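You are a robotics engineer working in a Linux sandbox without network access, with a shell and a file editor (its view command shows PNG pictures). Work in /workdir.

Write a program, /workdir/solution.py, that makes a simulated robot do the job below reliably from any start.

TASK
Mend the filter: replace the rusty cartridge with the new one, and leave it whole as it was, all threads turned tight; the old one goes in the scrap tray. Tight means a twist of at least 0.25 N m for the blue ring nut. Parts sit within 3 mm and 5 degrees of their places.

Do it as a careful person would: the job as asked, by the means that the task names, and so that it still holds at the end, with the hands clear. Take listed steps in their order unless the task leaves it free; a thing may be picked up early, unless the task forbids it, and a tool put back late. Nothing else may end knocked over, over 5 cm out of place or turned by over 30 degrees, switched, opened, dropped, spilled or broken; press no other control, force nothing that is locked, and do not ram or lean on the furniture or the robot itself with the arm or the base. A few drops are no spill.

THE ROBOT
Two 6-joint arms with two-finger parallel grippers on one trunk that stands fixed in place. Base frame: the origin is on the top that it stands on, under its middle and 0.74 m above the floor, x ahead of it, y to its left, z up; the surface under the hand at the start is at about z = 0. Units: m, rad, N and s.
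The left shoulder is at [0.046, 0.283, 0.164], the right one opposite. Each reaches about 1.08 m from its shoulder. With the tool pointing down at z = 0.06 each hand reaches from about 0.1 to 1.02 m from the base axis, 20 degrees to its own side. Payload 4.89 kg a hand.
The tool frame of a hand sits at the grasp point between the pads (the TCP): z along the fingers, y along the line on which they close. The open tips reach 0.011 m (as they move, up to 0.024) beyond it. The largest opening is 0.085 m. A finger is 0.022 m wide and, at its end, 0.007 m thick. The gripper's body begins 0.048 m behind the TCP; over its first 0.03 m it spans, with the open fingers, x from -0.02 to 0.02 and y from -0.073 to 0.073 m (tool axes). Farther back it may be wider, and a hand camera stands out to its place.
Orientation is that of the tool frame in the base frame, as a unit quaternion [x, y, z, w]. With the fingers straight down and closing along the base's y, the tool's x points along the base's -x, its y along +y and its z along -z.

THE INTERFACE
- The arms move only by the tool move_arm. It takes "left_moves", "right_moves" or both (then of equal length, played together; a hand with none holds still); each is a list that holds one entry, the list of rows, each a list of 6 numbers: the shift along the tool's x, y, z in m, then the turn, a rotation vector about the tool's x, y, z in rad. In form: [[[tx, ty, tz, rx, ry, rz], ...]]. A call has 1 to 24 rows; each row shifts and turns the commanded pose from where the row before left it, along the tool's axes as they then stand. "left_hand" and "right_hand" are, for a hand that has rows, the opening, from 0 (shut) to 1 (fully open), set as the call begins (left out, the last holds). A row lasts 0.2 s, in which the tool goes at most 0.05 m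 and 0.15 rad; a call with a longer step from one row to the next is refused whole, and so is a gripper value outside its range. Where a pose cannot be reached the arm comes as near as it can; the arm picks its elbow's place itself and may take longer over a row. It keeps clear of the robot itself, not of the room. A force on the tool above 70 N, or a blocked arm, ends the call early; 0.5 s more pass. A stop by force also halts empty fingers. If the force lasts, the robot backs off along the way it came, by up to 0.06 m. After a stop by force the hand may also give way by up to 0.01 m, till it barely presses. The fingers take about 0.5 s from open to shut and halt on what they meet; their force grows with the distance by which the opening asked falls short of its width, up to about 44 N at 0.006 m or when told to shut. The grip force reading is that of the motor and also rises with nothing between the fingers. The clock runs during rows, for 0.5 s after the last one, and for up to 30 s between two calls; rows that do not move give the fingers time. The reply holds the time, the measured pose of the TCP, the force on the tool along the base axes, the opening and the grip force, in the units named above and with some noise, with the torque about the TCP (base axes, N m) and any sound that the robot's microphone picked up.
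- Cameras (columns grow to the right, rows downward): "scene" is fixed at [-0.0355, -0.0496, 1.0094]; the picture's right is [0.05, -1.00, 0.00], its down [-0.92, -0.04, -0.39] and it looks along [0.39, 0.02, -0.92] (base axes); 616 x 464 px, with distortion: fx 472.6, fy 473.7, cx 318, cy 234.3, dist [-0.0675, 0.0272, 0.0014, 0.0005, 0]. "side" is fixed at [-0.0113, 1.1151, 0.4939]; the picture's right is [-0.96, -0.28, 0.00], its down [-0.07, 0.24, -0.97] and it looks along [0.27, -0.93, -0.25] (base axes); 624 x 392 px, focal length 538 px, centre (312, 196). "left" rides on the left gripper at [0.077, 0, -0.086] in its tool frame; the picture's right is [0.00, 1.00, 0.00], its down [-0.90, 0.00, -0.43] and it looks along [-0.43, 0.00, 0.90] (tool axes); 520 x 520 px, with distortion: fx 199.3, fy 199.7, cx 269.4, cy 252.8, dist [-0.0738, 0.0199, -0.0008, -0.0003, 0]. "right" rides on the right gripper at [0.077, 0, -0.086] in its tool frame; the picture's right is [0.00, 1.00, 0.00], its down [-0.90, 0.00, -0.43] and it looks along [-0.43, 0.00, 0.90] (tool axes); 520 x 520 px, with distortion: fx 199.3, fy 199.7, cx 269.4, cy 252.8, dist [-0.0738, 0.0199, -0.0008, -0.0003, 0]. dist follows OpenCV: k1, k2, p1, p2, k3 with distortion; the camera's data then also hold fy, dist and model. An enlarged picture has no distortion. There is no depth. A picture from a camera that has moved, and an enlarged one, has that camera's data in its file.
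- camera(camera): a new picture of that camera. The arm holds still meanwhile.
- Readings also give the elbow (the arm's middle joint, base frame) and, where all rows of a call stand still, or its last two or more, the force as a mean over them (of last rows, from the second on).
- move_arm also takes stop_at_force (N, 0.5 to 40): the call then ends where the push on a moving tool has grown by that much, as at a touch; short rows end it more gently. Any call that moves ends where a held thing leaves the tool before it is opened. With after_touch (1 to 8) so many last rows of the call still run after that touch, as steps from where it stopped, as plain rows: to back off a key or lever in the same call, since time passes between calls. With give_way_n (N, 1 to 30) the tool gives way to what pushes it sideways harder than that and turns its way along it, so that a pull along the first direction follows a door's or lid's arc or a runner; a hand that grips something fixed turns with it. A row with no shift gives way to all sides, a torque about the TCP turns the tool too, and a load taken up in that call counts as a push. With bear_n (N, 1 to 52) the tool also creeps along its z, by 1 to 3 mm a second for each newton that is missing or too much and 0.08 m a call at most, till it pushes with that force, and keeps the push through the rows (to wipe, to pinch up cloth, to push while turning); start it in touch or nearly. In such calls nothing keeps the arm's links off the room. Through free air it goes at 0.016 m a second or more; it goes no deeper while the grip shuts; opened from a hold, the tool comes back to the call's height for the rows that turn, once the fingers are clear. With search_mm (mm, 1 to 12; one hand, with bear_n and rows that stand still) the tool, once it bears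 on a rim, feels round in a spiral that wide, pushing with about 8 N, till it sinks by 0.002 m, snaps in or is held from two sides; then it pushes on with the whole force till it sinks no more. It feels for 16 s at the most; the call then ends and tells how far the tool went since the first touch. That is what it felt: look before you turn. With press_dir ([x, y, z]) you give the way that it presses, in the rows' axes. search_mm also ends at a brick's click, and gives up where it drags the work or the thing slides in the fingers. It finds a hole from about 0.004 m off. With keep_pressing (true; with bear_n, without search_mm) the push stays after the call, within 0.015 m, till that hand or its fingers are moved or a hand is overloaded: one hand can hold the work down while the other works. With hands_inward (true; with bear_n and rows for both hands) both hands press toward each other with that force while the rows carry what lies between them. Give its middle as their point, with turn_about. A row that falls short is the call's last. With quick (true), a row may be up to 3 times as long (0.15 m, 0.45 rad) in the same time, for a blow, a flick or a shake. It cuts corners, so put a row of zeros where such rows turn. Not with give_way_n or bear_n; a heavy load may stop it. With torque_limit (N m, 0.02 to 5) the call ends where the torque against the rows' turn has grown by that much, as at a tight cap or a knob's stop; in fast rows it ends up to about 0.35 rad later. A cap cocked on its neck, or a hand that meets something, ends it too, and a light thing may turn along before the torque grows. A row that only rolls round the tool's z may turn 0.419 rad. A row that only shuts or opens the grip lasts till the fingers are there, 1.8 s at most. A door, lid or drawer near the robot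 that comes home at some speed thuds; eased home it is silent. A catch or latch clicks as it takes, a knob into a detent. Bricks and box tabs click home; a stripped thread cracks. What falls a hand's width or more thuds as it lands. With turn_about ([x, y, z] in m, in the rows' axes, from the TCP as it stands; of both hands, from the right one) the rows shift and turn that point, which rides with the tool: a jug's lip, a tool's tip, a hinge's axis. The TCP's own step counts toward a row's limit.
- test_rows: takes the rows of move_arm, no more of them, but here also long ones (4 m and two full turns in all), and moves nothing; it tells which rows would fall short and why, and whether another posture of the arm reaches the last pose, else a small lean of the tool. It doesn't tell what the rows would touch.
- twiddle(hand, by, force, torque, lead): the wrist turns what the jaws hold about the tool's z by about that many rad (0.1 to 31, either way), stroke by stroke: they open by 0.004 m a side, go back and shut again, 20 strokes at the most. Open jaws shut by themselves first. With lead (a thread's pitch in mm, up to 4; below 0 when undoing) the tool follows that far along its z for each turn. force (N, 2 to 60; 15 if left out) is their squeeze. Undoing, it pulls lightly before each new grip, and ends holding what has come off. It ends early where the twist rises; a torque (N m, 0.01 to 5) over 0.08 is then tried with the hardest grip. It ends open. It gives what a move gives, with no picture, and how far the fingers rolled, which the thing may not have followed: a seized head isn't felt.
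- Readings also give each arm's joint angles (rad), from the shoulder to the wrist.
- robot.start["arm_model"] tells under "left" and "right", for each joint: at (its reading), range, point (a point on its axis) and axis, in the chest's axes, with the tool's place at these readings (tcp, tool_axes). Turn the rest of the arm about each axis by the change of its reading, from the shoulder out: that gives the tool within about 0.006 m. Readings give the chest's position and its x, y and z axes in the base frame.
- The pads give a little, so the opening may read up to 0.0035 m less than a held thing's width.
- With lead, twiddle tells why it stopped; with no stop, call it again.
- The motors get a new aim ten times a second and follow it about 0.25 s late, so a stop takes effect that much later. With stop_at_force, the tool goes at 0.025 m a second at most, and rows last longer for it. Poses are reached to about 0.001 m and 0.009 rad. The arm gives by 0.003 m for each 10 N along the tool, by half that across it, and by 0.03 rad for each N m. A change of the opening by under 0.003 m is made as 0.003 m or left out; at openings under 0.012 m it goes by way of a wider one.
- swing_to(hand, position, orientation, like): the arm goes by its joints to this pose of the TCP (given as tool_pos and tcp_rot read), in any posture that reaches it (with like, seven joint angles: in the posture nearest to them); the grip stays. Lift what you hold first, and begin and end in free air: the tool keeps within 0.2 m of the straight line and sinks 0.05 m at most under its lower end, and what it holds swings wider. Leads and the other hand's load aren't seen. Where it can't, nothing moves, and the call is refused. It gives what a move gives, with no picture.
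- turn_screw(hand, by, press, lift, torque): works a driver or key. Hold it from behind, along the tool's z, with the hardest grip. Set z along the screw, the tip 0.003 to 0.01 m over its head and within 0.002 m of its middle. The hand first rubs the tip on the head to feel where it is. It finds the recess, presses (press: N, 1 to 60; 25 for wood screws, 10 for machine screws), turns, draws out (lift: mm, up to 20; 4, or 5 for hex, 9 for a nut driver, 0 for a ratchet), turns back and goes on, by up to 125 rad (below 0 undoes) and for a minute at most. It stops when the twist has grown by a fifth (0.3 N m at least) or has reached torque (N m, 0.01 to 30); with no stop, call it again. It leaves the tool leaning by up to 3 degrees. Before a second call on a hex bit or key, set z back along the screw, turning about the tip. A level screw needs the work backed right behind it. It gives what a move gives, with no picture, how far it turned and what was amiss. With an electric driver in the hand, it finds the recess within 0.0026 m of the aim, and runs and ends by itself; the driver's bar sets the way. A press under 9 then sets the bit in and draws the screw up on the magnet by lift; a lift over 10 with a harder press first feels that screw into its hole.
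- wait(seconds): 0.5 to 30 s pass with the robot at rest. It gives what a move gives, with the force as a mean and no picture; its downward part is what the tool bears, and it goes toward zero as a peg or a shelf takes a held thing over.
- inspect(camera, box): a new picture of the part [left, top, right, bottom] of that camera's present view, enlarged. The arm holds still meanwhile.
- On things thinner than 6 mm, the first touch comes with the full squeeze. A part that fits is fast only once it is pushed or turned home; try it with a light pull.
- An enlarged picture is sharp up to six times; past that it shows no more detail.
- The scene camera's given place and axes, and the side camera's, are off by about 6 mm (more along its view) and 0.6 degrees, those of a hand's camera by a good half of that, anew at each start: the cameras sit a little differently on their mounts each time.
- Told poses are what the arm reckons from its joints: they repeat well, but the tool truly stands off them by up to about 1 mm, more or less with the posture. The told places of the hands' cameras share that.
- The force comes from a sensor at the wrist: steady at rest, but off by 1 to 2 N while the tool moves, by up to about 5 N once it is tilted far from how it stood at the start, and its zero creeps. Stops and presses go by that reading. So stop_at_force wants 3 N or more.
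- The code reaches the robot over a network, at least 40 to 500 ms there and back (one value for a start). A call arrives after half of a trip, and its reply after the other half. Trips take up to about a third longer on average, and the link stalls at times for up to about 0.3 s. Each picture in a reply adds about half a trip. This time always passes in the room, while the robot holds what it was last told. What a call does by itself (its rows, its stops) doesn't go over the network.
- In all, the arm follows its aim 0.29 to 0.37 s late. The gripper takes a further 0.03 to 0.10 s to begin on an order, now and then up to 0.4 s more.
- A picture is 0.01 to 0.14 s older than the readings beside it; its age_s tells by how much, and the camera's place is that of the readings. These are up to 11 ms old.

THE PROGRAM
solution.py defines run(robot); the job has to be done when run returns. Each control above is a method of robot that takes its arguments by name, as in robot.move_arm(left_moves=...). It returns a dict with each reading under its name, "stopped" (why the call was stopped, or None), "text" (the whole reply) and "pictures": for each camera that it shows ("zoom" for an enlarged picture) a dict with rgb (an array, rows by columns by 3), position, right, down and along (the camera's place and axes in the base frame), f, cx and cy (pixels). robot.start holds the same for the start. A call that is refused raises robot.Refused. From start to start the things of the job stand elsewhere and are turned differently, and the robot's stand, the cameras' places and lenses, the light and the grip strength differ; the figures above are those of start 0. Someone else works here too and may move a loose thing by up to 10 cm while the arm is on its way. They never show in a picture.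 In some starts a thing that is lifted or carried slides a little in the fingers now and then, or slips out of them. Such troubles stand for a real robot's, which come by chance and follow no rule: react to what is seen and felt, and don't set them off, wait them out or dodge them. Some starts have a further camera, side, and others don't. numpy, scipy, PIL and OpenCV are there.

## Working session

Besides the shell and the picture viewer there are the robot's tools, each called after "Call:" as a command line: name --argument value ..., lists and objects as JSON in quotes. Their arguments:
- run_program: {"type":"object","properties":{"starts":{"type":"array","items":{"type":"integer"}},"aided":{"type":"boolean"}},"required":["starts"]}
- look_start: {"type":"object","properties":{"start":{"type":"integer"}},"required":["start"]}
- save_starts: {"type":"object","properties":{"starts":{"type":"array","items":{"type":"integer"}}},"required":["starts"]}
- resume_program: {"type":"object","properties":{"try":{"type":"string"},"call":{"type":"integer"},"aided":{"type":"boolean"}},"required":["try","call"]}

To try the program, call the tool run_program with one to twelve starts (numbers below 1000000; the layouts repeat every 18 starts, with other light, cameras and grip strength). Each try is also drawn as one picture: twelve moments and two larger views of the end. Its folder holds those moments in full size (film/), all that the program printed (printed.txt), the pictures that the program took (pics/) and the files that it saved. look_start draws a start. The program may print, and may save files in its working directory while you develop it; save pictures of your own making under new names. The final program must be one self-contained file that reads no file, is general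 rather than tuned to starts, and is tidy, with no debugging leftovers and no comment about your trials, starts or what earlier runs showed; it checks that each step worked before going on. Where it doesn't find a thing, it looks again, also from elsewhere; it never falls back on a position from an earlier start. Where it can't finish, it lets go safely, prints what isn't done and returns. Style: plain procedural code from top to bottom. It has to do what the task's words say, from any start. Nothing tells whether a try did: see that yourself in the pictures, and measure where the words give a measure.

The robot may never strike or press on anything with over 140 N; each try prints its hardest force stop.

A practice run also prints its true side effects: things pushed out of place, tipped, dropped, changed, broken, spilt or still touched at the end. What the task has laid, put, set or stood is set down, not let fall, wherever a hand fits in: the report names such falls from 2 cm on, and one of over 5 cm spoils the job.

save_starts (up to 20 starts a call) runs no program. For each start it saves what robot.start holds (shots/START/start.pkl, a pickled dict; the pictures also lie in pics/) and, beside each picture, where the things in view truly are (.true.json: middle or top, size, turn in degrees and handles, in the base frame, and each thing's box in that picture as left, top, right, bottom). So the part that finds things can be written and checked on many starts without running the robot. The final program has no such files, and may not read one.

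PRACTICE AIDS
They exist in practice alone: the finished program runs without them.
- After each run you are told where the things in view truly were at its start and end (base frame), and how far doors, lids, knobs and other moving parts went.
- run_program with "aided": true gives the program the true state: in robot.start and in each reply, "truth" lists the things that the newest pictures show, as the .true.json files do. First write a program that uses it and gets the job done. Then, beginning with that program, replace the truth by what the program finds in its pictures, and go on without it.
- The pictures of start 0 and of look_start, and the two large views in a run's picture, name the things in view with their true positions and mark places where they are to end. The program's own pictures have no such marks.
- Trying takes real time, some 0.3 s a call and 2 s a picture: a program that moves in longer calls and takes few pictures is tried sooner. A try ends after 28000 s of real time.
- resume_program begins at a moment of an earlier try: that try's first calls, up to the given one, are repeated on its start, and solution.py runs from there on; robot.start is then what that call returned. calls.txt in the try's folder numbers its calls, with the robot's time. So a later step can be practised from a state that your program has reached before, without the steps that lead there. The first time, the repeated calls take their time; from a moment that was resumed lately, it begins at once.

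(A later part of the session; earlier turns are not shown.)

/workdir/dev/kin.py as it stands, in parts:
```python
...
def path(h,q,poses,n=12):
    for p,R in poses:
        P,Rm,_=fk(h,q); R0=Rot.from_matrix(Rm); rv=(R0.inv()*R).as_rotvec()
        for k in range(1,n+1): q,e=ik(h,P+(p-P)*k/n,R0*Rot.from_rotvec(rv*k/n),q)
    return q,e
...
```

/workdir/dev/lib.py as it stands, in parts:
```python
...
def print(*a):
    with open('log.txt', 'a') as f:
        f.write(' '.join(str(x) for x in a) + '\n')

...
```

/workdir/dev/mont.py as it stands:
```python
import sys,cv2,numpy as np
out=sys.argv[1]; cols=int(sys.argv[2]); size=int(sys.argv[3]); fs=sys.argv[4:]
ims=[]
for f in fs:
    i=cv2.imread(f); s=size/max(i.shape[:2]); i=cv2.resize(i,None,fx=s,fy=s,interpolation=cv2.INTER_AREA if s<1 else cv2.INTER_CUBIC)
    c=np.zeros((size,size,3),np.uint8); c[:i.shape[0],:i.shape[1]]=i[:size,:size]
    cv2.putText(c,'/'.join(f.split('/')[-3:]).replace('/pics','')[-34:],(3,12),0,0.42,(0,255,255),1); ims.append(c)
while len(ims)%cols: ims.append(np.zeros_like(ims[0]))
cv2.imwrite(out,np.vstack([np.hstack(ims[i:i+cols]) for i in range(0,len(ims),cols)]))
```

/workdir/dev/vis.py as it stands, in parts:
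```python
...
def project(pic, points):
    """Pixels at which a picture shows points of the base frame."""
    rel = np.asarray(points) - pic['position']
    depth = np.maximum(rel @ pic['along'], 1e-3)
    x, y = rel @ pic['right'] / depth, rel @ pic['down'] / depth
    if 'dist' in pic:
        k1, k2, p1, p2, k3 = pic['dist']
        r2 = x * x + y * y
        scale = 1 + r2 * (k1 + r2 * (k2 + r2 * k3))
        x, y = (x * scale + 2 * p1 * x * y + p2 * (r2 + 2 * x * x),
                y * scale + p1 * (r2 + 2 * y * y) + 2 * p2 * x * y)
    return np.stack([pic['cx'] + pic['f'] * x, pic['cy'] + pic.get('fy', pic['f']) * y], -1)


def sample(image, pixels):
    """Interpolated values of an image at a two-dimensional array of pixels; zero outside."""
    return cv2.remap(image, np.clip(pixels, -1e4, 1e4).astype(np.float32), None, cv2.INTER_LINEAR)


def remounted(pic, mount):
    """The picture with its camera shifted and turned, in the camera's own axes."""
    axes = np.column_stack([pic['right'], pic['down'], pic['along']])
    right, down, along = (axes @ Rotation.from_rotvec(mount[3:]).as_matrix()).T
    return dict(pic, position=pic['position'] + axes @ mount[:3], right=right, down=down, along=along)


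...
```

View /workdir/m1.png

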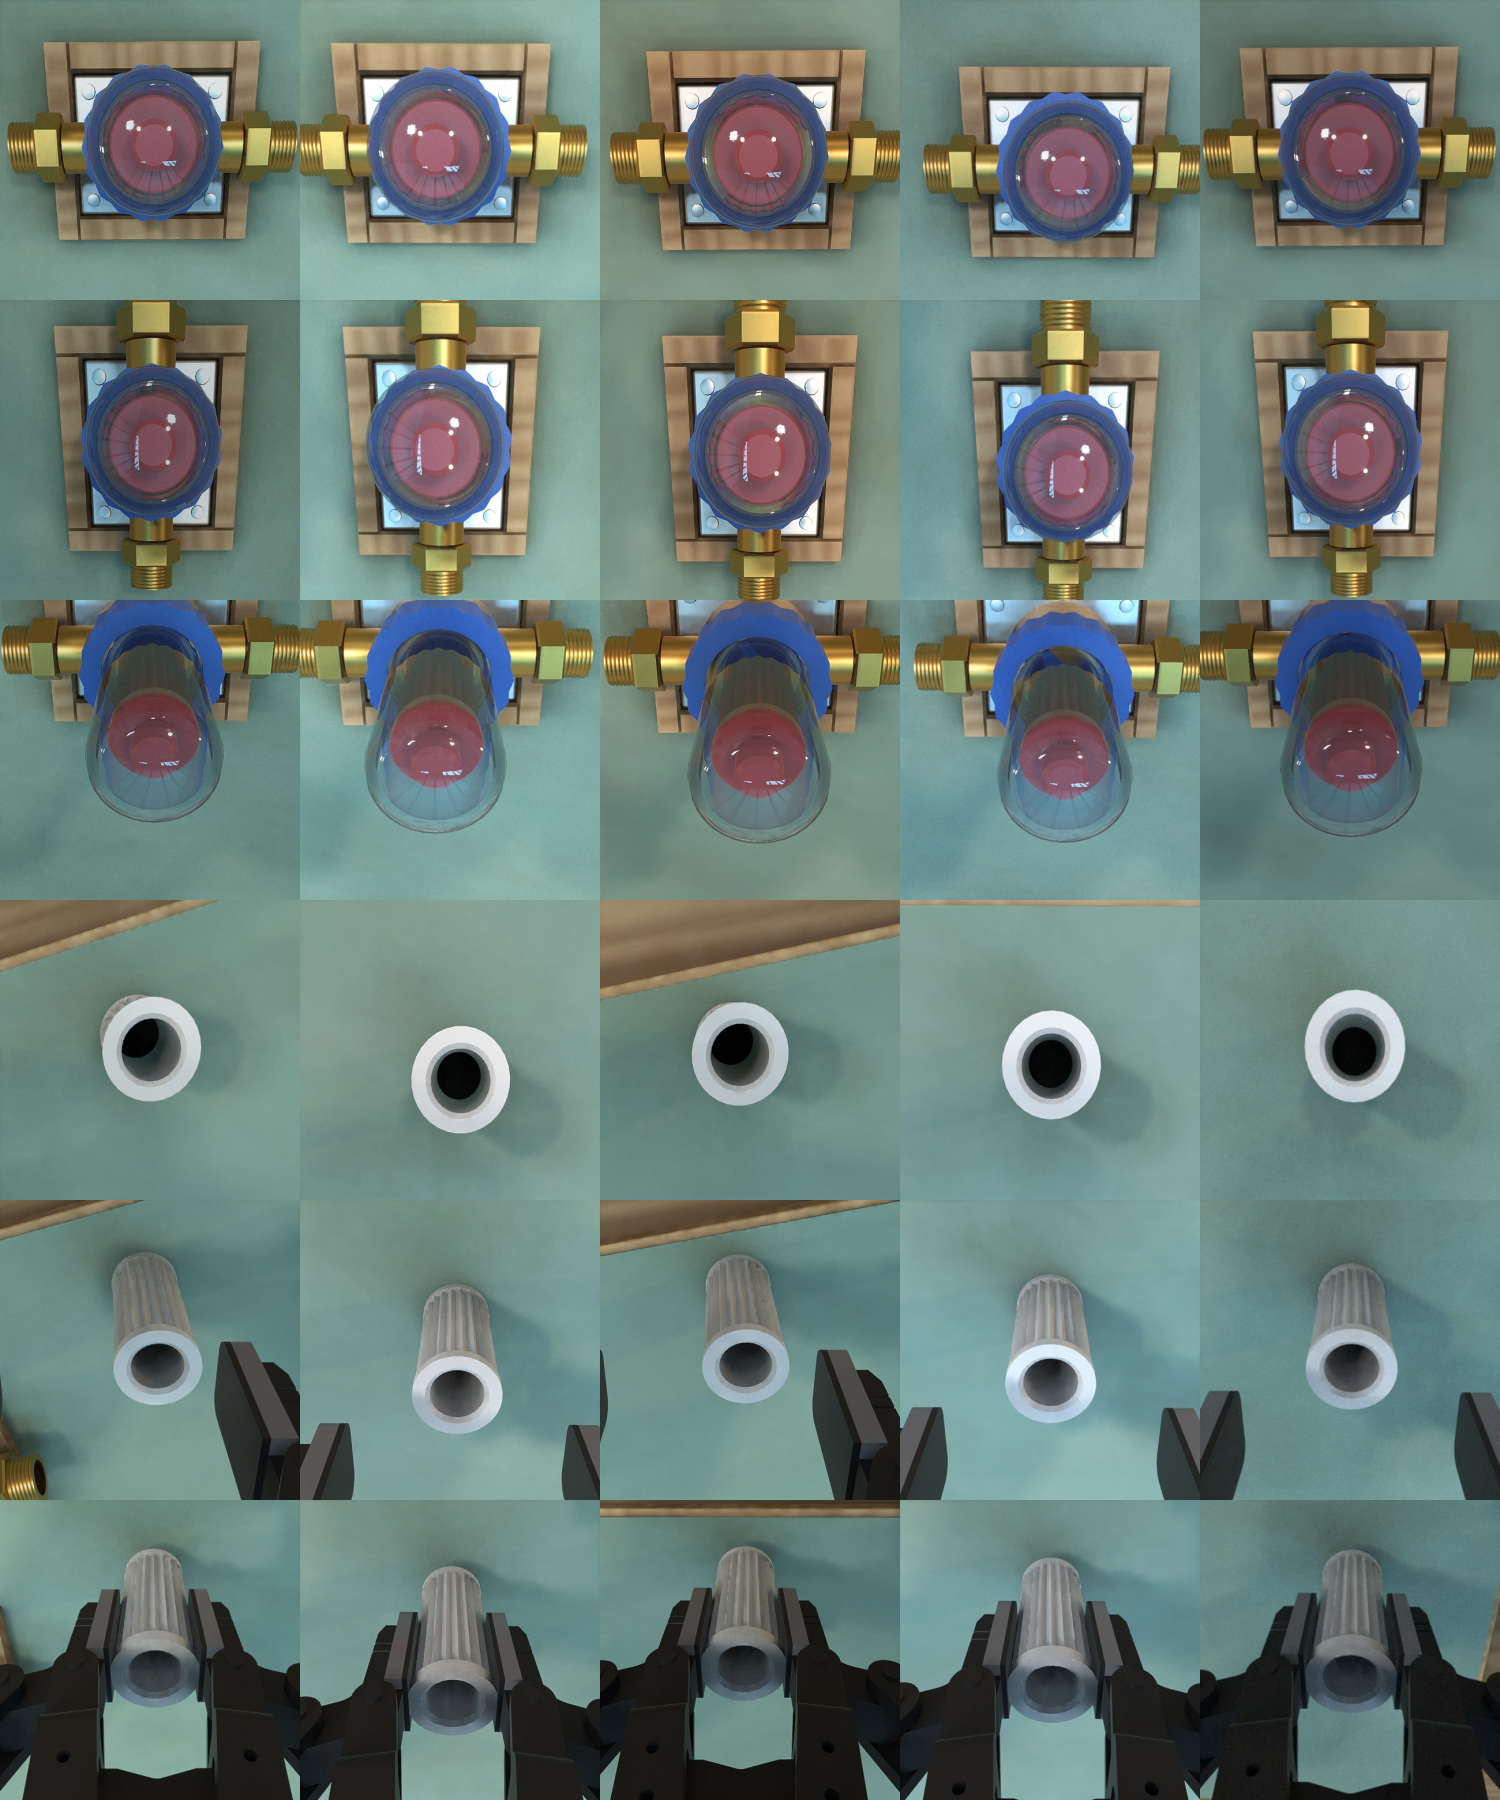

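```bash
cd /workdir && P=runs/008_start0/pics && python dev/mont.py m1.png 4 450 $P/066_right.png $P/073_right.png $P/086_right.png $P/091_right.png $P/102_right.png $P/107_right.png $P/117_right.png $P/125_right.png $P/129_right.png $P/136_right.png $P/146_right.png $P/158_right.png
```

```text
(no output)
```

View /workdir/m1.png

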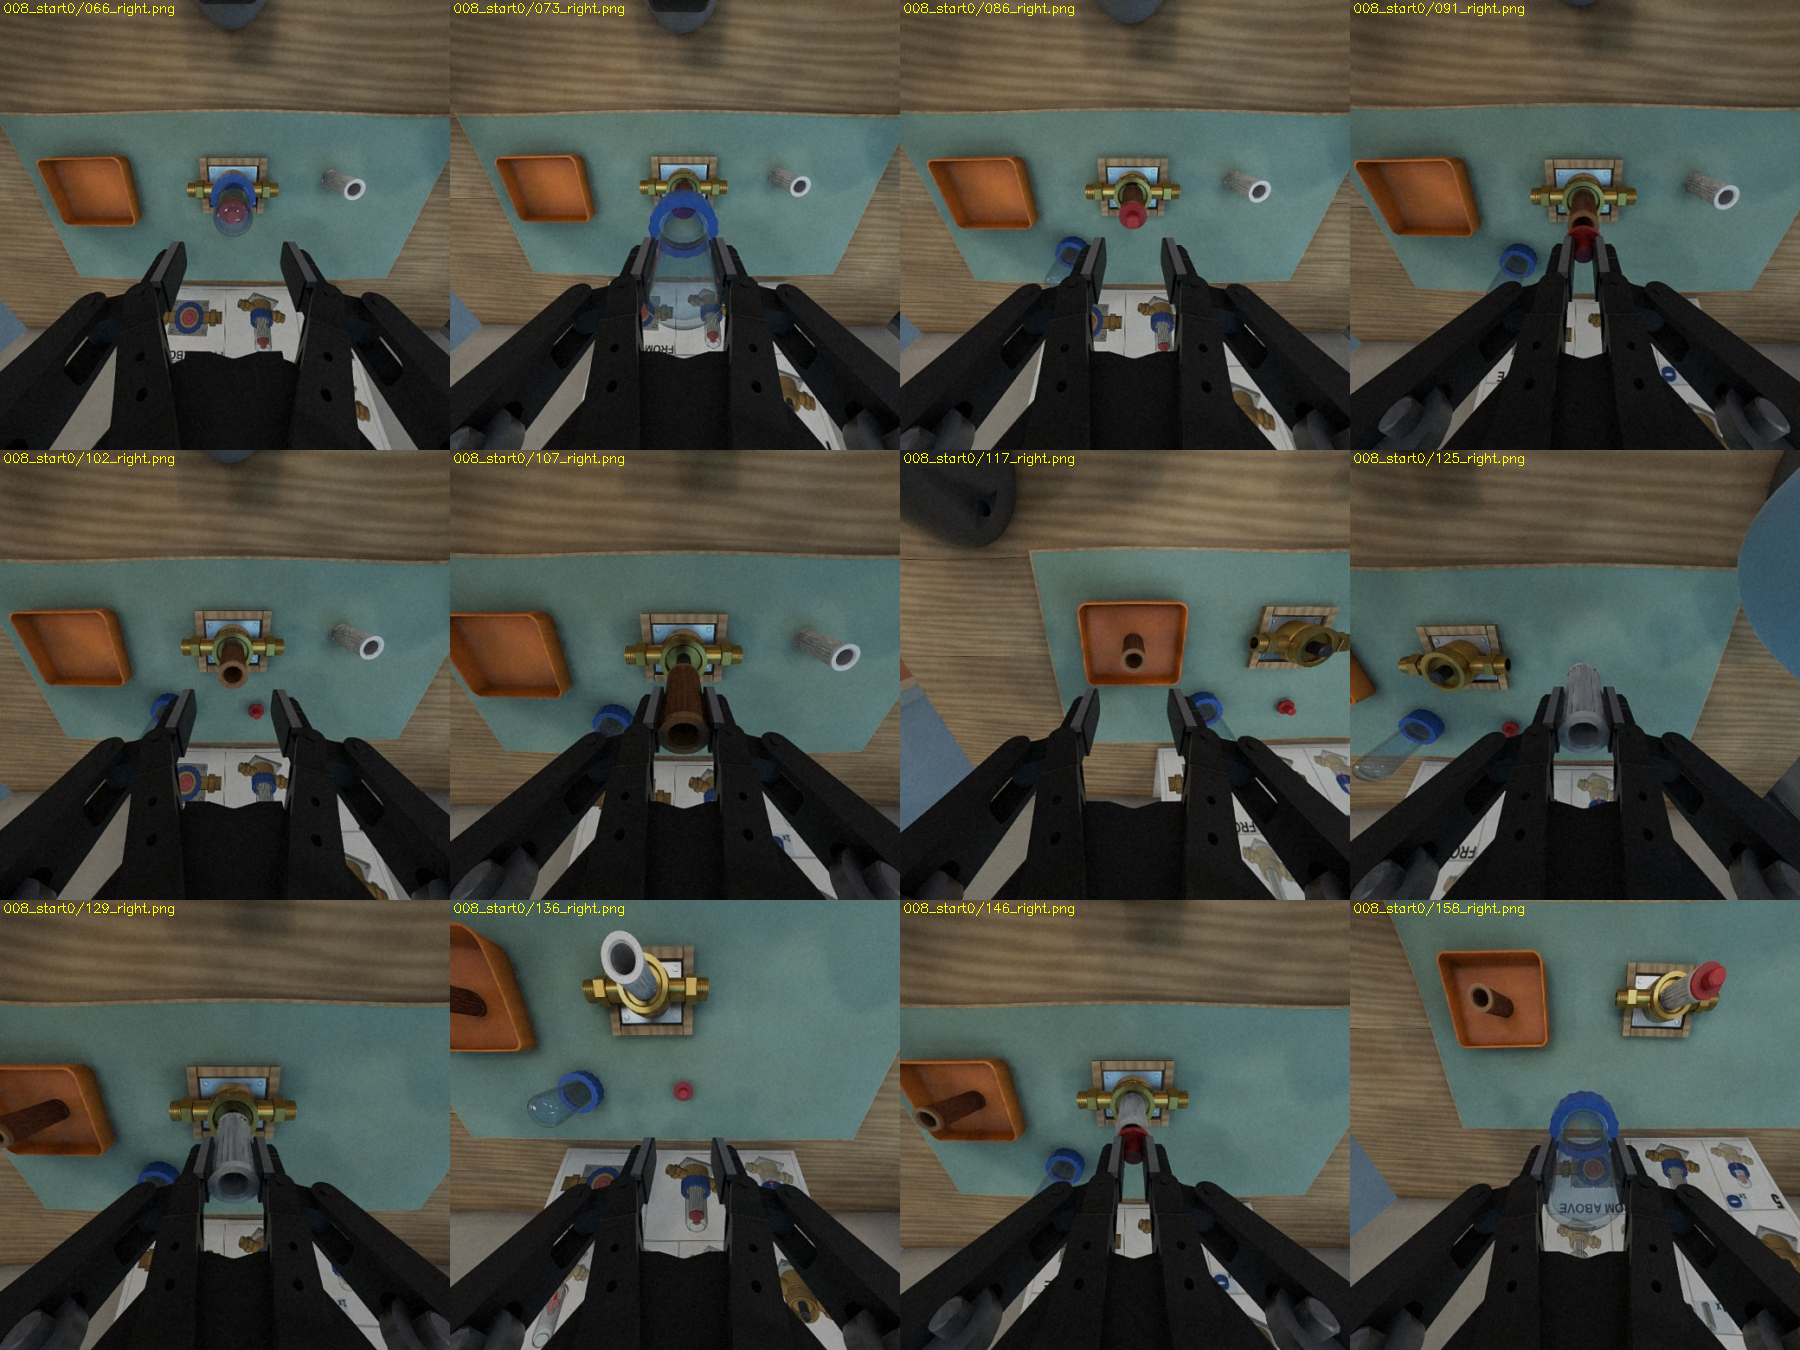

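```bash
cd /workdir && python - <<'E'
import pickle,numpy as np
np.set_printoptions(precision=3,suppress=True,linewidth=200)
for s in range(18):
    d=pickle.load(open(f'shots/{s}/start.pkl','rb'))
    print(s,list(d['pictures']),d['left_tool_pos'],d['right_tool_pos'],d['left_tcp_rot'],d['right_tcp_rot'], d['pictures']['left']['rgb'].shape, round(d['pictures']['left']['f']))
sh=pickle.load(open('runs/010_start7/shots.pkl','rb'))
for s in sh[:3]:
    print(s['name'],{k:(v.shape if k=='rgb' else v) for k,v in s['pic'].items()})
print(d.keys())
E
cat runs/011_start0/log.txt | head -40
```

```text
0 ['scene', 'right', 'left', 'side'] [0.5509, 0.2341, 0.3634] [0.4948, -0.2652, 0.3804] [0.0, 1.0, 0.0, 0.0] [0.001, 1.0, 0.0, 0.0] (520, 520, 3) 199
1 ['scene', 'right', 'left', 'side'] [0.5329, 0.1757, 0.3301] [0.5341, -0.1732, 0.3276] [0.0, 1.0, 0.0, 0.0] [0.0, 1.0, 0.0, 0.001] (520, 520, 3) 199
2 ['scene', 'right', 'left', 'side'] [0.5412, 0.1483, 0.3381] [0.5181, -0.391, 0.3394] [-0.001, 1.0, -0.001, 0.001] [-0.001, 1.0, -0.001, 0.0] (520, 520, 3) 199
3 ['scene', 'right', 'left', 'side'] [0.4427, 0.3443, 0.3261] [0.4547, -0.137, 0.3888] [0.0, 1.0, 0.0, 0.001] [0.0, 1.0, 0.001, 0.001] (520, 520, 3) 199
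4 ['scene', 'right', 'left', 'side'] [0.5731, 0.4405, 0.3684] [0.6164, -0.1758, 0.2954] [0.0, 1.0, 0.0, 0.0] [0.001, 1.0, 0.001, -0.001] (520, 520, 3) 199
5 ['scene', 'right', 'left', 'side'] [0.5482, 0.1197, 0.3203] [0.4862, -0.2793, 0.3733] [0.0, 1.0, 0.0, 0.0] [-0.002, 1.0, 0.0, -0.001] (520, 520, 3) 199
6 ['scene', 'right', 'left', 'side'] [0.5831, 0.2716, 0.2992] [0.5197, -0.2114, 0.3509] [0.0, 1.0, -0.001, 0.001] [0.0, 1.0, 0.0, 0.0] (520, 520, 3) 199
7 ['scene', 'right', 'left', 'side'] [0.5658, 0.4471, 0.3878] [0.608, -0.1959, 0.3204] [0.0, 1.0, 0.0, 0.0] [0.0, 1.0, 0.0, 0.0] (520, 520, 3) 199
8 ['scene', 'right', 'left', 'side'] [0.5207, 0.2087, 0.3435] [0.5419, -0.2568, 0.2929] [0.0, 1.0, 0.0, 0.0] [0.0, 1.0, 0.0, 0.0] (520, 520, 3) 199
9 ['scene', 'right', 'left', 'side'] [0.5263, 0.1948, 0.3649] [0.5002, -0.2534, 0.3797] [0.0, 1.0, 0.0, 0.0] [0.0, 1.0, 0.0, -0.001] (520, 520, 3) 199
10 ['scene', 'right', 'left', 'side'] [0.6469, 0.4837, 0.3079] [0.5417, -0.1465, 0.3695] [0.001, 1.0, -0.001, 0.0] [0.0, 1.0, 0.0, 0.001] (520, 520, 3) 199
11 ['scene', 'right', 'left', 'side'] [0.6728, 0.3319, 0.2901] [0.5641, -0.2379, 0.3672] [0.001, 1.0, 0.0, 0.001] [0.0, 1.0, 0.0, 0.0] (520, 520, 3) 199
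12 ['scene', 'right', 'left', 'side'] [0.505, 0.2426, 0.3301] [0.5806, -0.2662, 0.3462] [0.001, 1.0, 0.0, -0.001] [0.001, 1.0, 0.0, 0.0] (520, 520, 3) 199
13 ['scene', 'right', 'left', 'side'] [0.532, 0.1794, 0.3277] [0.5047, -0.3351, 0.3746] [-0.001, 1.0, 0.0, 0.0] [0.0, 1.0, 0.0, 0.0] (520, 520, 3) 199
14 ['scene', 'right', 'left', 'side'] [0.5212, 0.2079, 0.3254] [0.5131, -0.2259, 0.3318] [0.001, 1.0, 0.0, 0.0] [-0.001, 1.0, -0.001, -0.001] (520, 520, 3) 199
15 ['scene', 'right', 'left', 'side'] [0.5642, 0.2361, 0.2947] [0.5139, -0.2249, 0.339] [0.0, 1.0, 0.0, 0.001] [0.0, 1.0, 0.0, 0.0] (520, 520, 3) 199
16 ['scene', 'right', 'left', 'side'] [0.5805, 0.3473, 0.3282] [0.4683, -0.0749, 0.3746] [0.0, 1.0, 0.0, 0.0] [-0.001, 1.0, 0.0, 0.0] (520, 520, 3) 199
17 ['scene', 'right', 'left', 'side'] [0.5709, 0.2625, 0.3706] [0.6363, -0.2236, 0.3072] [0.0, 1.0, 0.0, 0.0] [0.0, 1.0, 0.0, 0.0] (520, 520, 3) 199
survey {'position': array([ 0.282, -0.051,  0.415]), 'right': array([-0.   ,  1.   ,  0.002]), 'down': array([ 0.902, -0.001,  0.431]), 'along': array([ 0.431,  0.002, -0.902]), 'f': 199.3, 'cx': 269.4, 'cy': 252.8, 'fy': 199.7, 'dist': array([-0.074,  0.02 , -0.001, -0.   ,  0.   ]), 'model': 'radial', 'age_s': 0.039, 'rgb': (520, 520, 3)}
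filter -90 {'position': array([0.25 , 0.053, 0.293]), 'right': array([ 1.   ,  0.003, -0.002]), 'down': array([ 0.004, -0.902,  0.432]), 'along': array([-0.   , -0.432, -0.902]), 'f': 832.3, 'cx': 261.4, 'cy': 673.4, 'age_s': 0.025, 'rgb': (520, 520, 3)}
filter 0 {'position': array([0.249, 0.054, 0.293]), 'right': array([ 0.001,  1.   , -0.003]), 'down': array([0.903, 0.   , 0.43 ]), 'along': array([ 0.43 , -0.003, -0.903]), 'f': 840.7, 'cx': 254.8, 'cy': 666.7, 'age_s': 0.034, 'rgb': (520, 520, 3)}
dict_keys(['stopped', 'text', 'time', 'left_tool_pos', 'left_tcp_rot', 'left_force', 'left_wrist_torque', 'left_gripper_width', 'left_grasp_force', 'left_joint angles', 'left_elbow', 'right_tool_pos', 'right_tcp_rot', 'right_force', 'right_wrist_torque', 'right_gripper_width', 'right_grasp_force', 'right_joint angles', 'right_elbow', 'chest position', 'chest axes', 'pictures', 'arm_model'])
== new plain (1, 0)
at0 t 212.3 r [0.2514 0.0050 0.1297] dp [0.6 0.0 -0.3] dR [0.000 0.000 0.000] F [-0.2 0.0 0.1] T [-0.01 -0.02 0.01] w 0.0279 gf 20.0
at t 213.5 r [0.2505 0.0051 0.1307] dp [-0.3 0.1 0.7] dR [0.000 0.000 0.000] F [-0.3 -0.2 0.4] T [0.02 -0.03 0.01] w 0.0279 gf 20.4
   TEXT ["stopped in row 14 (right hand): the force on the tool changed by as much as was asked; the commanded pose now lies on the row's line, as far along as the tool got"]
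down t 217.0 r [0.2502 0.0051 0.1076] dp [0.0 0.0 0.0] dR [0.000 0.000 0.000] F [-0.6 -0.4 0.8] T [-0.01 -0.04 0.01] w 0.0279 gf 20.6
   short 0.6
   INHAND  new [0.1 -0.1 21.6] tilt 1 yaw 150.0 [0.25, 0.005, 0.086] w 0.0279
up t 218.8 r [0.2502 0.0047 0.1304] dp [0.0 -0.4 0.4] dR [0.000 0.000 0.000] F [-0.3 0.0 -0.2] T [-0.01 -0.03 -0.01] w 0.0279 gf 20.7
== new plain (2, 0)
at0 t 220.2 r [0.2524 0.0049 0.1302] dp [0.6 -0.1 0.2] dR [0.000 0.000 0.000] F [-0.4 -0.5 0.0] T [0.05 -0.03 0.00] w 0.0279 gf 21.0
at t 221.3 r [0.2512 0.0048 0.1302] dp [-0.6 -0.2 0.2] dR [0.000 0.000 0.000] F [-0.3 -0.2 0.0] T [0.02 -0.03 0.02] w 0.0279 gf 20.6
   TEXT ["stopped in row 6 (right hand): the force on the tool changed by as much as was asked; the commanded pose now lies on the row's line, as far along as the tool got"]
down t 223.2 r [0.2507 0.0047 0.1227] dp [0.0 0.0 0.0] dR [0.000 0.000 0.000] F [0.3 0.1 0.4] T [-0.01 0.03 -0.01] w 0.0279 gf 20.4
   short 15.7
bear t 226.4 r [0.2509 0.0047 0.1076] dp [0.0 0.0 0.0] dR [0.000 0.000 0.000] F [-2.2 -1.5 6.4] T [-0.11 0.01 0.00] w 0.0279 gf 20.6
   short 0.6
   INHAND  new [-0.2 0.3 20.6] tilt 2 yaw 150.0 [0.251, 0.005, 0.087] w 0.0279
up t 228.1 r [0.2516 0.0047 0.1283] dp [0.7 0.0 -1.7] dR [0.000 0.000 0.000] F [-0.2 -0.1 -0.3] T [-0.01 -0.03 -0.01] w 0.0279 gf 20.7
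== new plain (0, -3)
at0 t 229.5 r [0.2503 0.0019 0.1278] dp [0.5 -0.1 -2.2] dR [0.000 0.000 0.000] F [0.1 0.5 -0.2] T [-0.08 0.03 -0.01] w 0.0279 gf 20.6
at t 230.7 r [0.2506 0.0016 0.1299] dp [0.8 -0.4 -0.1] dR [0.000 0.000 0.000] F [0.1 0.0 -0.2] T [-0.02 0.02 -0.01] w 0.0279 gf 20.3
   TEXT ["stopped in row 5 (right hand): the force on the tool changed by as much as was asked; the commanded pose now lies on the row's line, as far along as the tool got"]
down t 232.4 r [0.2504 0.0027 0.1244] dp [0.0 0.0 0.0] dR [0.000 0.000 0.000] F [0.6 0.2 1.1] T [0.10 -0.03 0.00] w 0.0279 gf 20.9
   short 17.4
bear t 235.6 r [0.2505 0.0034 0.1145] dp [0.0 0.0 0.0] dR [0.000 0.000 0.000] F [-0.9 3.2 1.9] T [0.10 -0.03 0.01] w 0.0279 gf 20.5
   short 7.5
   INHAND  new [0.4 0.5 21.5] tilt 2 yaw 151.0 [0.25, 0.004, 0.093] w 0.0279
up t 237.2 r [0.2503 0.0021 0.1291] dp [-0.2 -1.3 -0.9] dR [-0.006 0.000 0.000] F [-0.2 0.2 -0.3] T [-0.04 -0.03 0.01] w 0.0279 gf 20.8
== new search (1, 0)
at0 t 238.6 r [0.2503 0.0041 0.1292] dp [-0.5 -0.9 -0.8] dR [-0.006 0.000 0.000] F [-0.5 -0.2 0.0] T [0.01 -0.06 0.00] w 0.0279 gf 20.9
at t 239.7 r [0.2513 0.0049 0.1300] dp [0.5 -0.1 0.0] dR [0.002 0.002 0.000] F [-0.8 -0.3 0.0] T [0.02 -0.11 0.00] w 0.0279 gf 20.6
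   TEXT ["stopped in row 6 (right hand): the force on the tool changed by as much as was asked; the commanded pose now lies on the row's line, as far along as the tool got"]
down t 241.7 r [0.2510 0.0046 0.1228] dp [0.0 0.0 0.0] dR [0.000 0.000 0.000] F [-0.5 -0.3 0.5] T [-0.04 0.01 0.01] w 0.0279 gf 20.6
   short 15.8
   TEXT ['the right tool went since the first touch: [0.001, -0.0003, -0.0015]']
search t 260.3 r [0.2518 0.0043 0.1063] dp [0.0 0.0 0.0] dR [0.000 0.000 0.000] F [-1.7 -0.8 8.6] T [-0.05 -0.06 -0.01] w 0.0279 gf 20.7
   short -0.7
   INHAND  new [0.8 0.5 20.3] tilt 1 yaw 152.0 [0.251, 0.005, 0.086] w 0.0279
up t 262.0 r [0.2514 0.0037 0.1265] dp [-0.4 -0.6 -3.5] dR [-0.000 0.002 0.000] F [-0.8 0.2 -0.3] T [-0.06 -0.11 -0.01] w 0.0279 gf 20.9
== new search (2, 0)
```

```bash
cd /workdir && cat > dev/main.py <<'E'
"""Mend the water filter: swap the rusty cartridge for the new one and close the filter tight."""
from collections import namedtuple
from types import SimpleNamespace

import cv2
import numpy as np
from scipy.optimize import least_squares
from scipy.spatial.transform import Rotation

UP = np.array([0.0, 0.0, 1.0])
DOWN = Rotation.from_quat([0, 1, 0, 0])
FULL_OPENING = 0.085
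CAMERA_REACH = 0.077
ATTEMPTS = 4

MAT_Z = 0.012
TRAY_FLOOR_Z = 0.016
TRAVEL_Z = 0.19
REST = {'left': np.array([0.38, 0.42, 0.35]), 'right': np.array([0.38, -0.42, 0.35])}

Part = namedtuple('Part', 'radius band height width grip seat')
PARTS = {
    'new cartridge': Part(0.014, (0.0, 0.066), 0.066, 0.028, 0.054, 0.053),
    'rusty cartridge': Part(0.014, (0.0, 0.066), 0.066, 0.028, 0.054, 0.053),
    'plug': Part(0.014, (0.007, 0.012), 0.024, 0.014, 0.037, 0.112),
    'dome': Part(0.029, (0.0, 0.021), 0.091, 0.040, 0.063, 0.054),
    'nut': Part(0.029, (0.0, 0.021), 0.021, 0.058, 0.015, 0.048),
    'tray': Part(0.075, (0.0, 0.018), 0.030, None, None, None),
}
COLOURS = {'green': (95, 200, 0.07), 'blue': (205, 255, 0.33), 'red': (315, 10, 0.2), 'orange': (10, 38, 0.5)}

PITCH = 0.002
NUT_TILT = np.radians(45)
NUT_PINCH = 0.010
STROKE = np.radians([-65, 85])


class Failure(Exception):
    """A step did not work."""


# Pictures

def project(pic, points):
    """Pixels at which a picture shows points of the base frame."""
    rel = np.asarray(points) - pic['position']
    depth = np.maximum(rel @ pic['along'], 1e-3)
    x, y = rel @ pic['right'] / depth, rel @ pic['down'] / depth
    if 'dist' in pic:
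        k1, k2, p1, p2, k3 = pic['dist']
        r2 = x * x + y * y
        scale = 1 + r2 * (k1 + r2 * (k2 + r2 * k3))
        x, y = (x * scale + 2 * p1 * x * y + p2 * (r2 + 2 * x * x),
                y * scale + p1 * (r2 + 2 * y * y) + 2 * p2 * x * y)
    return np.stack([pic['cx'] + pic['f'] * x, pic['cy'] + pic.get('fy', pic['f']) * y], -1)


def sample(image, pixels):
    """Interpolated values of an image at a two-dimensional array of pixels; zero outside."""
    return cv2.remap(image, np.clip(pixels, -1e4, 1e4).astype(np.float32), None, cv2.INTER_LINEAR)


def remounted(pic, mount):
    """The picture with its camera shifted and turned, in the camera's own axes."""
    axes = np.column_stack([pic['right'], pic['down'], pic['along']])
    right, down, along = (axes @ Rotation.from_rotvec(mount[3:]).as_matrix()).T
    return dict(pic, position=pic['position'] + axes @ mount[:3], right=right, down=down, along=along)


def plan_view(pic, centre, half, step):
    """The picture redrawn on a level grid round a point, and the grid's points."""
    ticks = np.arange(-half, half + step / 2, step)
    x, y = np.meshgrid(ticks, ticks, indexing='ij')
    points = np.stack([x, y, np.zeros_like(x)], -1) + centre
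    return sample(pic['rgb'], project(pic, points)), points


def colour_mask(rgb, colour):
    hue, saturation, value = cv2.split(cv2.cvtColor(rgb.astype(np.float32) / 255, cv2.COLOR_RGB2HSV))
    first, last, palest = COLOURS[colour]
    return ((hue - first) % 360 <= (last - first) % 360) & (saturation > palest) & (value > 0.1)


def ring_mean(image, inner, outer, step):
    """For each cell of a plan view, the mean of the image over a ring round it."""
    ticks = np.arange(-np.ceil(outer / step), np.ceil(outer / step) + 1) * step
    distance = np.hypot(*np.meshgrid(ticks, ticks))
    kernel = ((distance >= inner) & (distance <= outer)).astype(np.float32)
    return cv2.filter2D(image.astype(np.float32), -1, kernel / kernel.sum(), borderType=cv2.BORDER_CONSTANT)


def likeness(rgb, name, step):
    """How much each cell of a plan view looks like the middle of a part, about 1 at best."""
    if name in ('nut', 'dome'):
        blue = colour_mask(rgb, 'blue')
        return ring_mean(blue, 0.022, 0.028, step) - ring_mean(blue, 0.036, 0.042, step)
    if name == 'plug':
        red = colour_mask(rgb, 'red')
        return ring_mean(red, 0, 0.013, step) - ring_mean(red, 0.017, 0.023, step)
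    if name == 'tray':
        orange = colour_mask(rgb, 'orange')
        return ring_mean(orange, 0.03, 0.066, step) - ring_mean(orange, 0.085, 0.095, step)
    light = (rgb.min(axis=2) if name == 'new cartridge' else rgb[..., 1]).astype(np.float32)
    ring = ring_mean(light, 0.009, 0.013, step)
    hole = ring_mean(light, 0, 0.006, step)
    around = ring_mean(light, 0.016, 0.021, step)
    return 2 * (ring - np.maximum(hole, around)) / (ring + 30)


def spot(pic, name, near, half, step, board=None):
    """The likeliest place of a standing part's foot within half of near, and its likeness."""
    rise = PARTS[name].band[1] * UP
    rgb, points = plan_view(pic, near + rise, half + PARTS[name].radius + 0.02, step)
    score = likeness(rgb, name, step) * (np.abs(points - near - rise).max(axis=2) <= half)
    if board is not None:
        score = score * (board_margin(board, points) > 0)
    best = np.unravel_index(np.argmax(score), score.shape)
    return points[best] - rise, score[best]


def board_margin(board, points):
    """How far points lie inside the board, which is given by its four corners."""
    rel = points[..., :2] - board.mean(axis=0)
    sides = board[1:3] - board[0:2]
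    lengths = np.linalg.norm(sides, axis=1)
    return (lengths / 2 - np.abs(rel @ sides.T) / lengths).min(axis=-1)


def edge_image(rgb, name):
    """An image in which the part's outline stands out."""
    r, g, b = cv2.split(cv2.GaussianBlur(rgb.astype(np.float32), (0, 0), 1.5))
    total = r + g + b + 30
    if name in ('nut', 'dome'):
        return (b - r) / total
    if name == 'plug':
        return (r - 2 * g + b) / total
    return cv2.merge([0.2 * np.log(total), (r - g) / total, (b - g) / total])


def outline(eye, name, foot, axis):
    """Points on the outline of a part's band as seen from eye, and the outline's direction there."""
    radius, (bottom, top) = PARTS[name].radius, PARTS[name].band
    across = np.cross(axis, eye - foot + 1e-6)
    across /= np.linalg.norm(across)
    angle = np.linspace(0, 2 * np.pi, 90, endpoint=False)[:, None]
    out = np.cos(angle) * across + np.sin(angle) * np.cross(axis, across)
    along = np.cross(axis, out)
    near = out @ (eye - foot) > radius
    points = foot + radius * out + np.where(near, bottom, top)[:, None] * axis
    for i in np.flatnonzero(near != np.roll(near, 1)):
        heights = np.arange(bottom + 0.002, top, 0.002)[:, None]
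        points = np.vstack([points, foot + radius * out[i] + heights * axis])
        along = np.vstack([along, np.tile(-axis if near[i] else axis, (len(heights), 1))])
    return points, along


def trace(pic, image, points, along, reach):
    """The clear edges within reach (m) of outline points: those points, their edges' pixels and normals."""
    pixels = project(pic, points)
    tangent = project(pic, points + 1e-4 * along) - pixels
    normals = np.column_stack([-tangent[:, 1], tangent[:, 0]]) / np.linalg.norm(tangent, axis=1)[:, None]
    per_metre = pic['f'] / np.mean((points - pic['position']) @ pic['along'])
    offsets = np.linspace(-1, 1, 41)
    rays = pixels[:, None] + offsets[:, None] * reach * per_metre * normals[:, None]
    gap = 0.0004 * per_metre * normals[:, None]
    step = sample(image, rays - gap) - sample(image, rays + gap)
    strength = np.linalg.norm(step, axis=2) if step.ndim == 3 else step
    best = np.argmax(strength * (1 - 0.4 * offsets ** 2), axis=1)
    rows = np.arange(len(points))
    inside = ((rays > 3) & (rays < np.array(image.shape[1::-1]) - 4)).all(axis=(1, 2))
    clear = inside & (strength[rows, best] > 0.025) & (np.abs(offsets[best]) < 1)
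    return points[clear], rays[rows, best][clear], normals[clear] / per_metre


def fit_outline(pic, name, foot, axis=UP, free=(0, 1)):
    """Lay a part's outline on the picture's edges; gives its foot, its axis and the share that fits.

    free picks the ways in which it may move: 0 to 2 are shifts along x, y, z and 3 to 5 turns about them.
    """
    image = edge_image(pic['rgb'], name)
    ways = np.eye(6)[list(free)]
    for reach in (0.003, 0.0015, 0.001):
        points, along = outline(pic['position'], name, foot, axis)
        seen, edges, normals = trace(pic, image, points, along, reach)
        if len(seen) < 12:
            return foot, axis, 0.0

        def misses(amounts):
            shift, turn = np.split(amounts @ ways, 2)
            return ((project(pic, seen + shift + np.cross(turn, seen - foot)) - edges) * normals).sum(axis=1)

        best = least_squares(misses, np.zeros(len(ways)), loss='cauchy', f_scale=0.0004, x_scale='jac')
        shift, turn = np.split(best.x @ ways, 2)
        foot, axis = foot + shift, Rotation.from_rotvec(turn).apply(axis)
    return foot, axis, np.sum(np.abs(best.fun) < 0.0007) / len(points)


def camera_mount(views, name, foot):
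    """The correction of a hand camera's mount under which all its views agree on a part's place."""
    rise = PARTS[name].band[1] * UP

    def misses(unknown):
        mount, point = unknown[:6], np.r_[unknown[6:], foot[2]] + rise
        errors = [mount[:3] / 0.004, mount[3:] / 0.006]
        for pic, seen in views:
            moved = remounted(pic, mount)
            distance = np.linalg.norm(seen + rise - pic['position'])
            errors.append((project(moved, point) - project(pic, seen + rise)) * distance / pic['f'] / 0.0002)
            errors.append([(np.linalg.norm(point - moved['position']) - distance) / 0.002])
        return np.concatenate(errors)

    best = least_squares(misses, np.r_[np.zeros(6), foot[:2]], x_scale=1e-3)
    return best.x[:6], np.r_[best.x[6:], foot[2]], np.sqrt(np.mean(best.fun ** 2))
E
cat > dev/t2.py <<'E'
import sys,pickle,glob,json
sys.path.insert(0,'/workdir/dev')
from main import *
np.set_printoptions(precision=2,suppress=True,linewidth=200)
for d in sorted(glob.glob('/workdir/runs/010*')):
    sh=pickle.load(open(d+'/shots.pkl','rb'))
    for key,name,nm,z in (('filter','plug','red end plug',0.112),('new','new cartridge','new cartridge',0.012)):
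        views=[];qs=[]
        ss=[s for s in sh if s['name'].startswith(key) and s['name'] not in('new gripped','new held')]
        for s in ss:
            t=s['truth']; t=t['things'] if isinstance(t,dict) else t
            T={x['name']:np.array(x['centre']) for x in t if 'centre' in x}
            f0=np.r_[T[nm][:2],z]
            a,sa=spot(s['pic'],name,f0,0.03,0.001)
            f,_,q=fit_outline(s['pic'],name,a,free=(0,1,2))
            views.append((s['pic'],f)); qs.append(q)
        m,foot,rms=camera_mount(views,name,f0)
        print(d[-7:],key,'q',np.array(qs),'mount',m[:3]*1e3,np.degrees(m[3:]),'err',(foot-f0)[:2]*1e3,'rms %.2f'%rms)
        out=[]
        for s in ss:
            p=remounted(s['pic'],m)
            if key=='filter':
                f,_,q=fit_outline(p,'nut',np.r_[foot[:2],0.048],free=(0,1,2)); out.append(f"{(f-np.r_[foot[:2],0.048])*1e3} {q:.2f}")
        if key=='new':
            for s in sh:
                if s['name'] in('new gripped','new held'):
                    p=remounted(s['pic'],m); f1=s['pose'][0]-0.054*UP
                    f,ax,q=fit_outline(p,name,f1,free=(0,1,2,4)); out.append(f"{(f-f1)*1e3} {np.degrees(ax[0]):.1f} {q:.2f}")
        print('      ',' | '.join(out))
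E
python dev/t2.py
```

```text
start10 filter q [0.96 1.   1.   1.  ] mount [-0.17 -0.1  -4.56] [-0.1   0.   -0.12] err [0.16 0.31] rms 0.59
       [-0.24  0.14  0.64] 0.90 | [ 0.06 -0.3   1.24] 0.89 | [0.58 0.12 1.46] 0.91 | [-0.23 -0.28  1.96] 0.72
start10 new q [1. 1. 1. 1.] mount [-0.36  1.42 -3.09] [-0.02 -0.01 -0.31] err [ 0.59 -0.71] rms 0.45
       [ 2.53 -0.4  -6.41] 7.9 0.86 | [ 2.76 -0.2  -5.92] 7.2 0.86 | [ 2.8  -0.31 -6.16] 7.3 0.86
start11 filter q [0.96 1.   1.   1.  ] mount [-4.02 -2.93 -5.23] [ 0.02 -0.08 -0.07] err [0.49 0.15] rms 0.68
       [ 0.24 -0.44  0.9 ] 0.94 | [0.42 0.38 0.87] 0.92 | [-0.02  0.18  0.61] 0.90 | [-0.09  0.21  2.2 ] 0.81
start11 new q [1. 1. 1. 1.] mount [-1.27 -1.77 -1.68] [ 0.   -0.02 -0.27] err [ 0.4  -1.35] rms 0.30
       [ 1.06 -0.86 -2.02] 2.2 0.91 | [ 1.4  -0.83 -3.14] 3.4 0.90 | [ 1.08 -1.16 -2.41] 2.1 0.86
start12 filter q [0.88 0.98 1.   1.  ] mount [0.23 2.8  2.99] [-0.31 -0.01  0.13] err [-0.82  0.51] rms 1.93
       [ 0.24 -0.99 -0.75] 0.92 | [ 0.91 -0.04 -1.04] 0.98 | [-0.59  0.11 -0.53] 0.94 | [-0.03  0.08  0.8 ] 0.58
start12 new q [1. 1. 1. 1.] mount [-0.24  1.98 -0.1 ] [-0.05 -0.    0.24] err [-0.29 -0.01] rms 0.41
       [ 1.82  0.13 -5.54] 7.0 0.84 | [ 1.58  0.06 -6.13] 7.4 0.84 | [ 1.65  0.1  -6.  ] 7.3 0.83
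start13 filter q [1. 1. 1. 1.] mount [ 0.19 -0.73  1.73] [-0.11 -0.    0.26] err [-0.25  0.12] rms 0.65
       [ 0.07 -0.03  0.69] 0.89 | [ 0.08 -0.2   1.22] 0.91 | [0.39 0.18 1.07] 0.91 | [-0.18 -0.1   1.35] 0.67
start13 new q [1. 1. 1. 1.] mount [-0.59  2.74  0.62] [-0.09 -0.01 -0.28] err [ 1.07 -0.  ] rms 0.33
       [ 2.32 -0.91 -5.75] 6.2 0.82 | [ 2.35 -0.48 -5.74] 6.5 0.82 | [ 1.99 -0.69 -5.74] 6.5 0.84
start14 filter q [1.   1.   0.81 1.  ] mount [-1.08 -0.18 -3.98] [-0.18 -0.01 -0.49] err [-1.39 -0.93] rms 1.55
       [-0.34 -0.49 -0.32] 0.93 | [ 0.55 -0.73  0.06] 0.92 | [ 1.65  0.02 -0.41] 0.92 | [-0.01 -0.68  1.8 ] 0.67
start14 new q [1. 1. 1. 1.] mount [-5.78  0.09  5.2 ] [-0.08 -0.12 -0.07] err [0.54 0.53] rms 0.52
       [ 1.19 -0.21 -4.25] 4.7 0.81 | [ 1.32  0.04 -4.41] 4.6 0.80 | [ 1.3  -0.31 -4.15] 3.7 0.82
_start7 filter q [1. 1. 1. 1.] mount [-0.96  2.41 -0.91] [-0.17 -0.02  0.12] err [-0.6 -0. ] rms 0.55
       [-0.19  0.14  0.48] 0.97 | [0.07 0.06 0.81] 0.97 | [ 0.01 -0.03  0.86] 0.97 | [-0.48  0.06  2.21] 0.66
_start7 new q [1. 1. 1. 1.] mount [-0.05  3.16 -3.83] [-0.1   0.01  0.05] err [0.94 0.77] rms 0.40
       [ 2.11  1.03 -2.45] 2.8 0.92 | [ 2.57  1.22 -3.37] 3.7 0.90 | [ 2.37  0.81 -2.49] 3.3 0.91
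_start8 filter q [0.96 1.   1.   1.  ] mount [ 4.36 -0.17  1.56] [-0.11  0.08  0.08] err [-0.49 -0.24] rms 0.55
       [ 0.08 -0.09  0.54] 0.99 | [-0.02  0.15  0.38] 0.96 | [-0.11  0.04  0.13] 0.93 | [-0.56  0.11  2.22] 0.64
_start8 new q [1. 1. 1. 1.] mount [-2.07 -5.63 -1.3 ] [ 0.07 -0.04 -0.34] err [ 0.71 -0.33] rms 0.49
       [ 2.09  0.   -6.16] 8.8 0.86 | [ 1.96  0.03 -5.84] 9.3 0.86 | [ 2.42 -0.4  -5.72] 9.0 0.86
_start9 filter q [0.9 1.  1.  1. ] mount [-2.11 -1.6   3.39] [-0.06 -0.05  0.21] err [ 0.12 -0.02] rms 0.55
       [ 0.28 -0.26  1.23] 0.91 | [0.37 0.11 1.06] 0.93 | [-0.18  0.04  0.95] 0.96 | [-0.31  0.17  2.34] 0.74
_start9 new q [1. 1. 1. 1.] mount [ 2.55  2.18 -7.12] [-0.05  0.07 -0.13] err [-0.87  0.07] rms 0.50
       [ 1.21  0.15 -7.25] 7.6 0.87 | [ 1.17 -0.03 -7.46] 7.7 0.86 | [ 1.11 -0.11 -7.04] 7.5 0.88
```

```bash
cd /workdir && cat > dev/draw.py <<'E'
import cv2,numpy as np
import main as M
def overlay(pic,name,foot,axis=M.UP,scale=1.5,text=''):
    im=cv2.resize(pic['rgb'][...,::-1].copy(),None,fx=scale,fy=scale,interpolation=cv2.INTER_CUBIC)
    pts,_=M.outline(pic['position'],name,np.asarray(foot,float),np.asarray(axis,float))
    for u,v in (M.project(pic,pts)+0.5)*scale-0.5: cv2.circle(im,(int(round(u)),int(round(v))),1,(0,255,255),-1)
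    cv2.putText(im,text,(4,16),0,0.5,(0,255,255),1)
    return im
def grid(ims,cols,out):
    h=max(i.shape[0] for i in ims); w=max(i.shape[1] for i in ims)
    ims=[cv2.copyMakeBorder(i,0,h-i.shape[0],0,w-i.shape[1],0) for i in ims]
    while len(ims)%cols: ims.append(np.zeros_like(ims[0]))
    cv2.imwrite(out,np.vstack([np.hstack(ims[i:i+cols]) for i in range(0,len(ims),cols)]))
E
cat > dev/t3.py <<'E'
import sys,pickle,glob,json
sys.path.insert(0,'/workdir/dev')
from main import *
from draw import *
ims=[]
for d in ('/workdir/runs/010_start8','/workdir/runs/010_start14'):
    sh=pickle.load(open(d+'/shots.pkl','rb'))
    name='new cartridge';z=0.012;views=[]
    for s in [s for s in sh if s['name'].startswith('new') and s['name'] not in('new gripped','new held')]:
        t=s['truth']; t=t['things'] if isinstance(t,dict) else t
        T={x['name']:np.array(x['centre']) for x in t if 'centre' in x}
        f0=np.r_[T[name][:2],z]
        f,_,q=fit_outline(s['pic'],name,spot(s['pic'],name,f0,0.03,0.001)[0],free=(0,1,2)); views.append((s['pic'],f))
    m,foot,rms=camera_mount(views,name,f0)
    s=[s for s in sh if s['name']=='new gripped'][0]
    ims.append(overlay(remounted(s['pic'],m),name,foot,scale=1.7))
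grid(ims,2,'/workdir/m1.png')
E
python dev/t3.py
```

```text
(no output)
```

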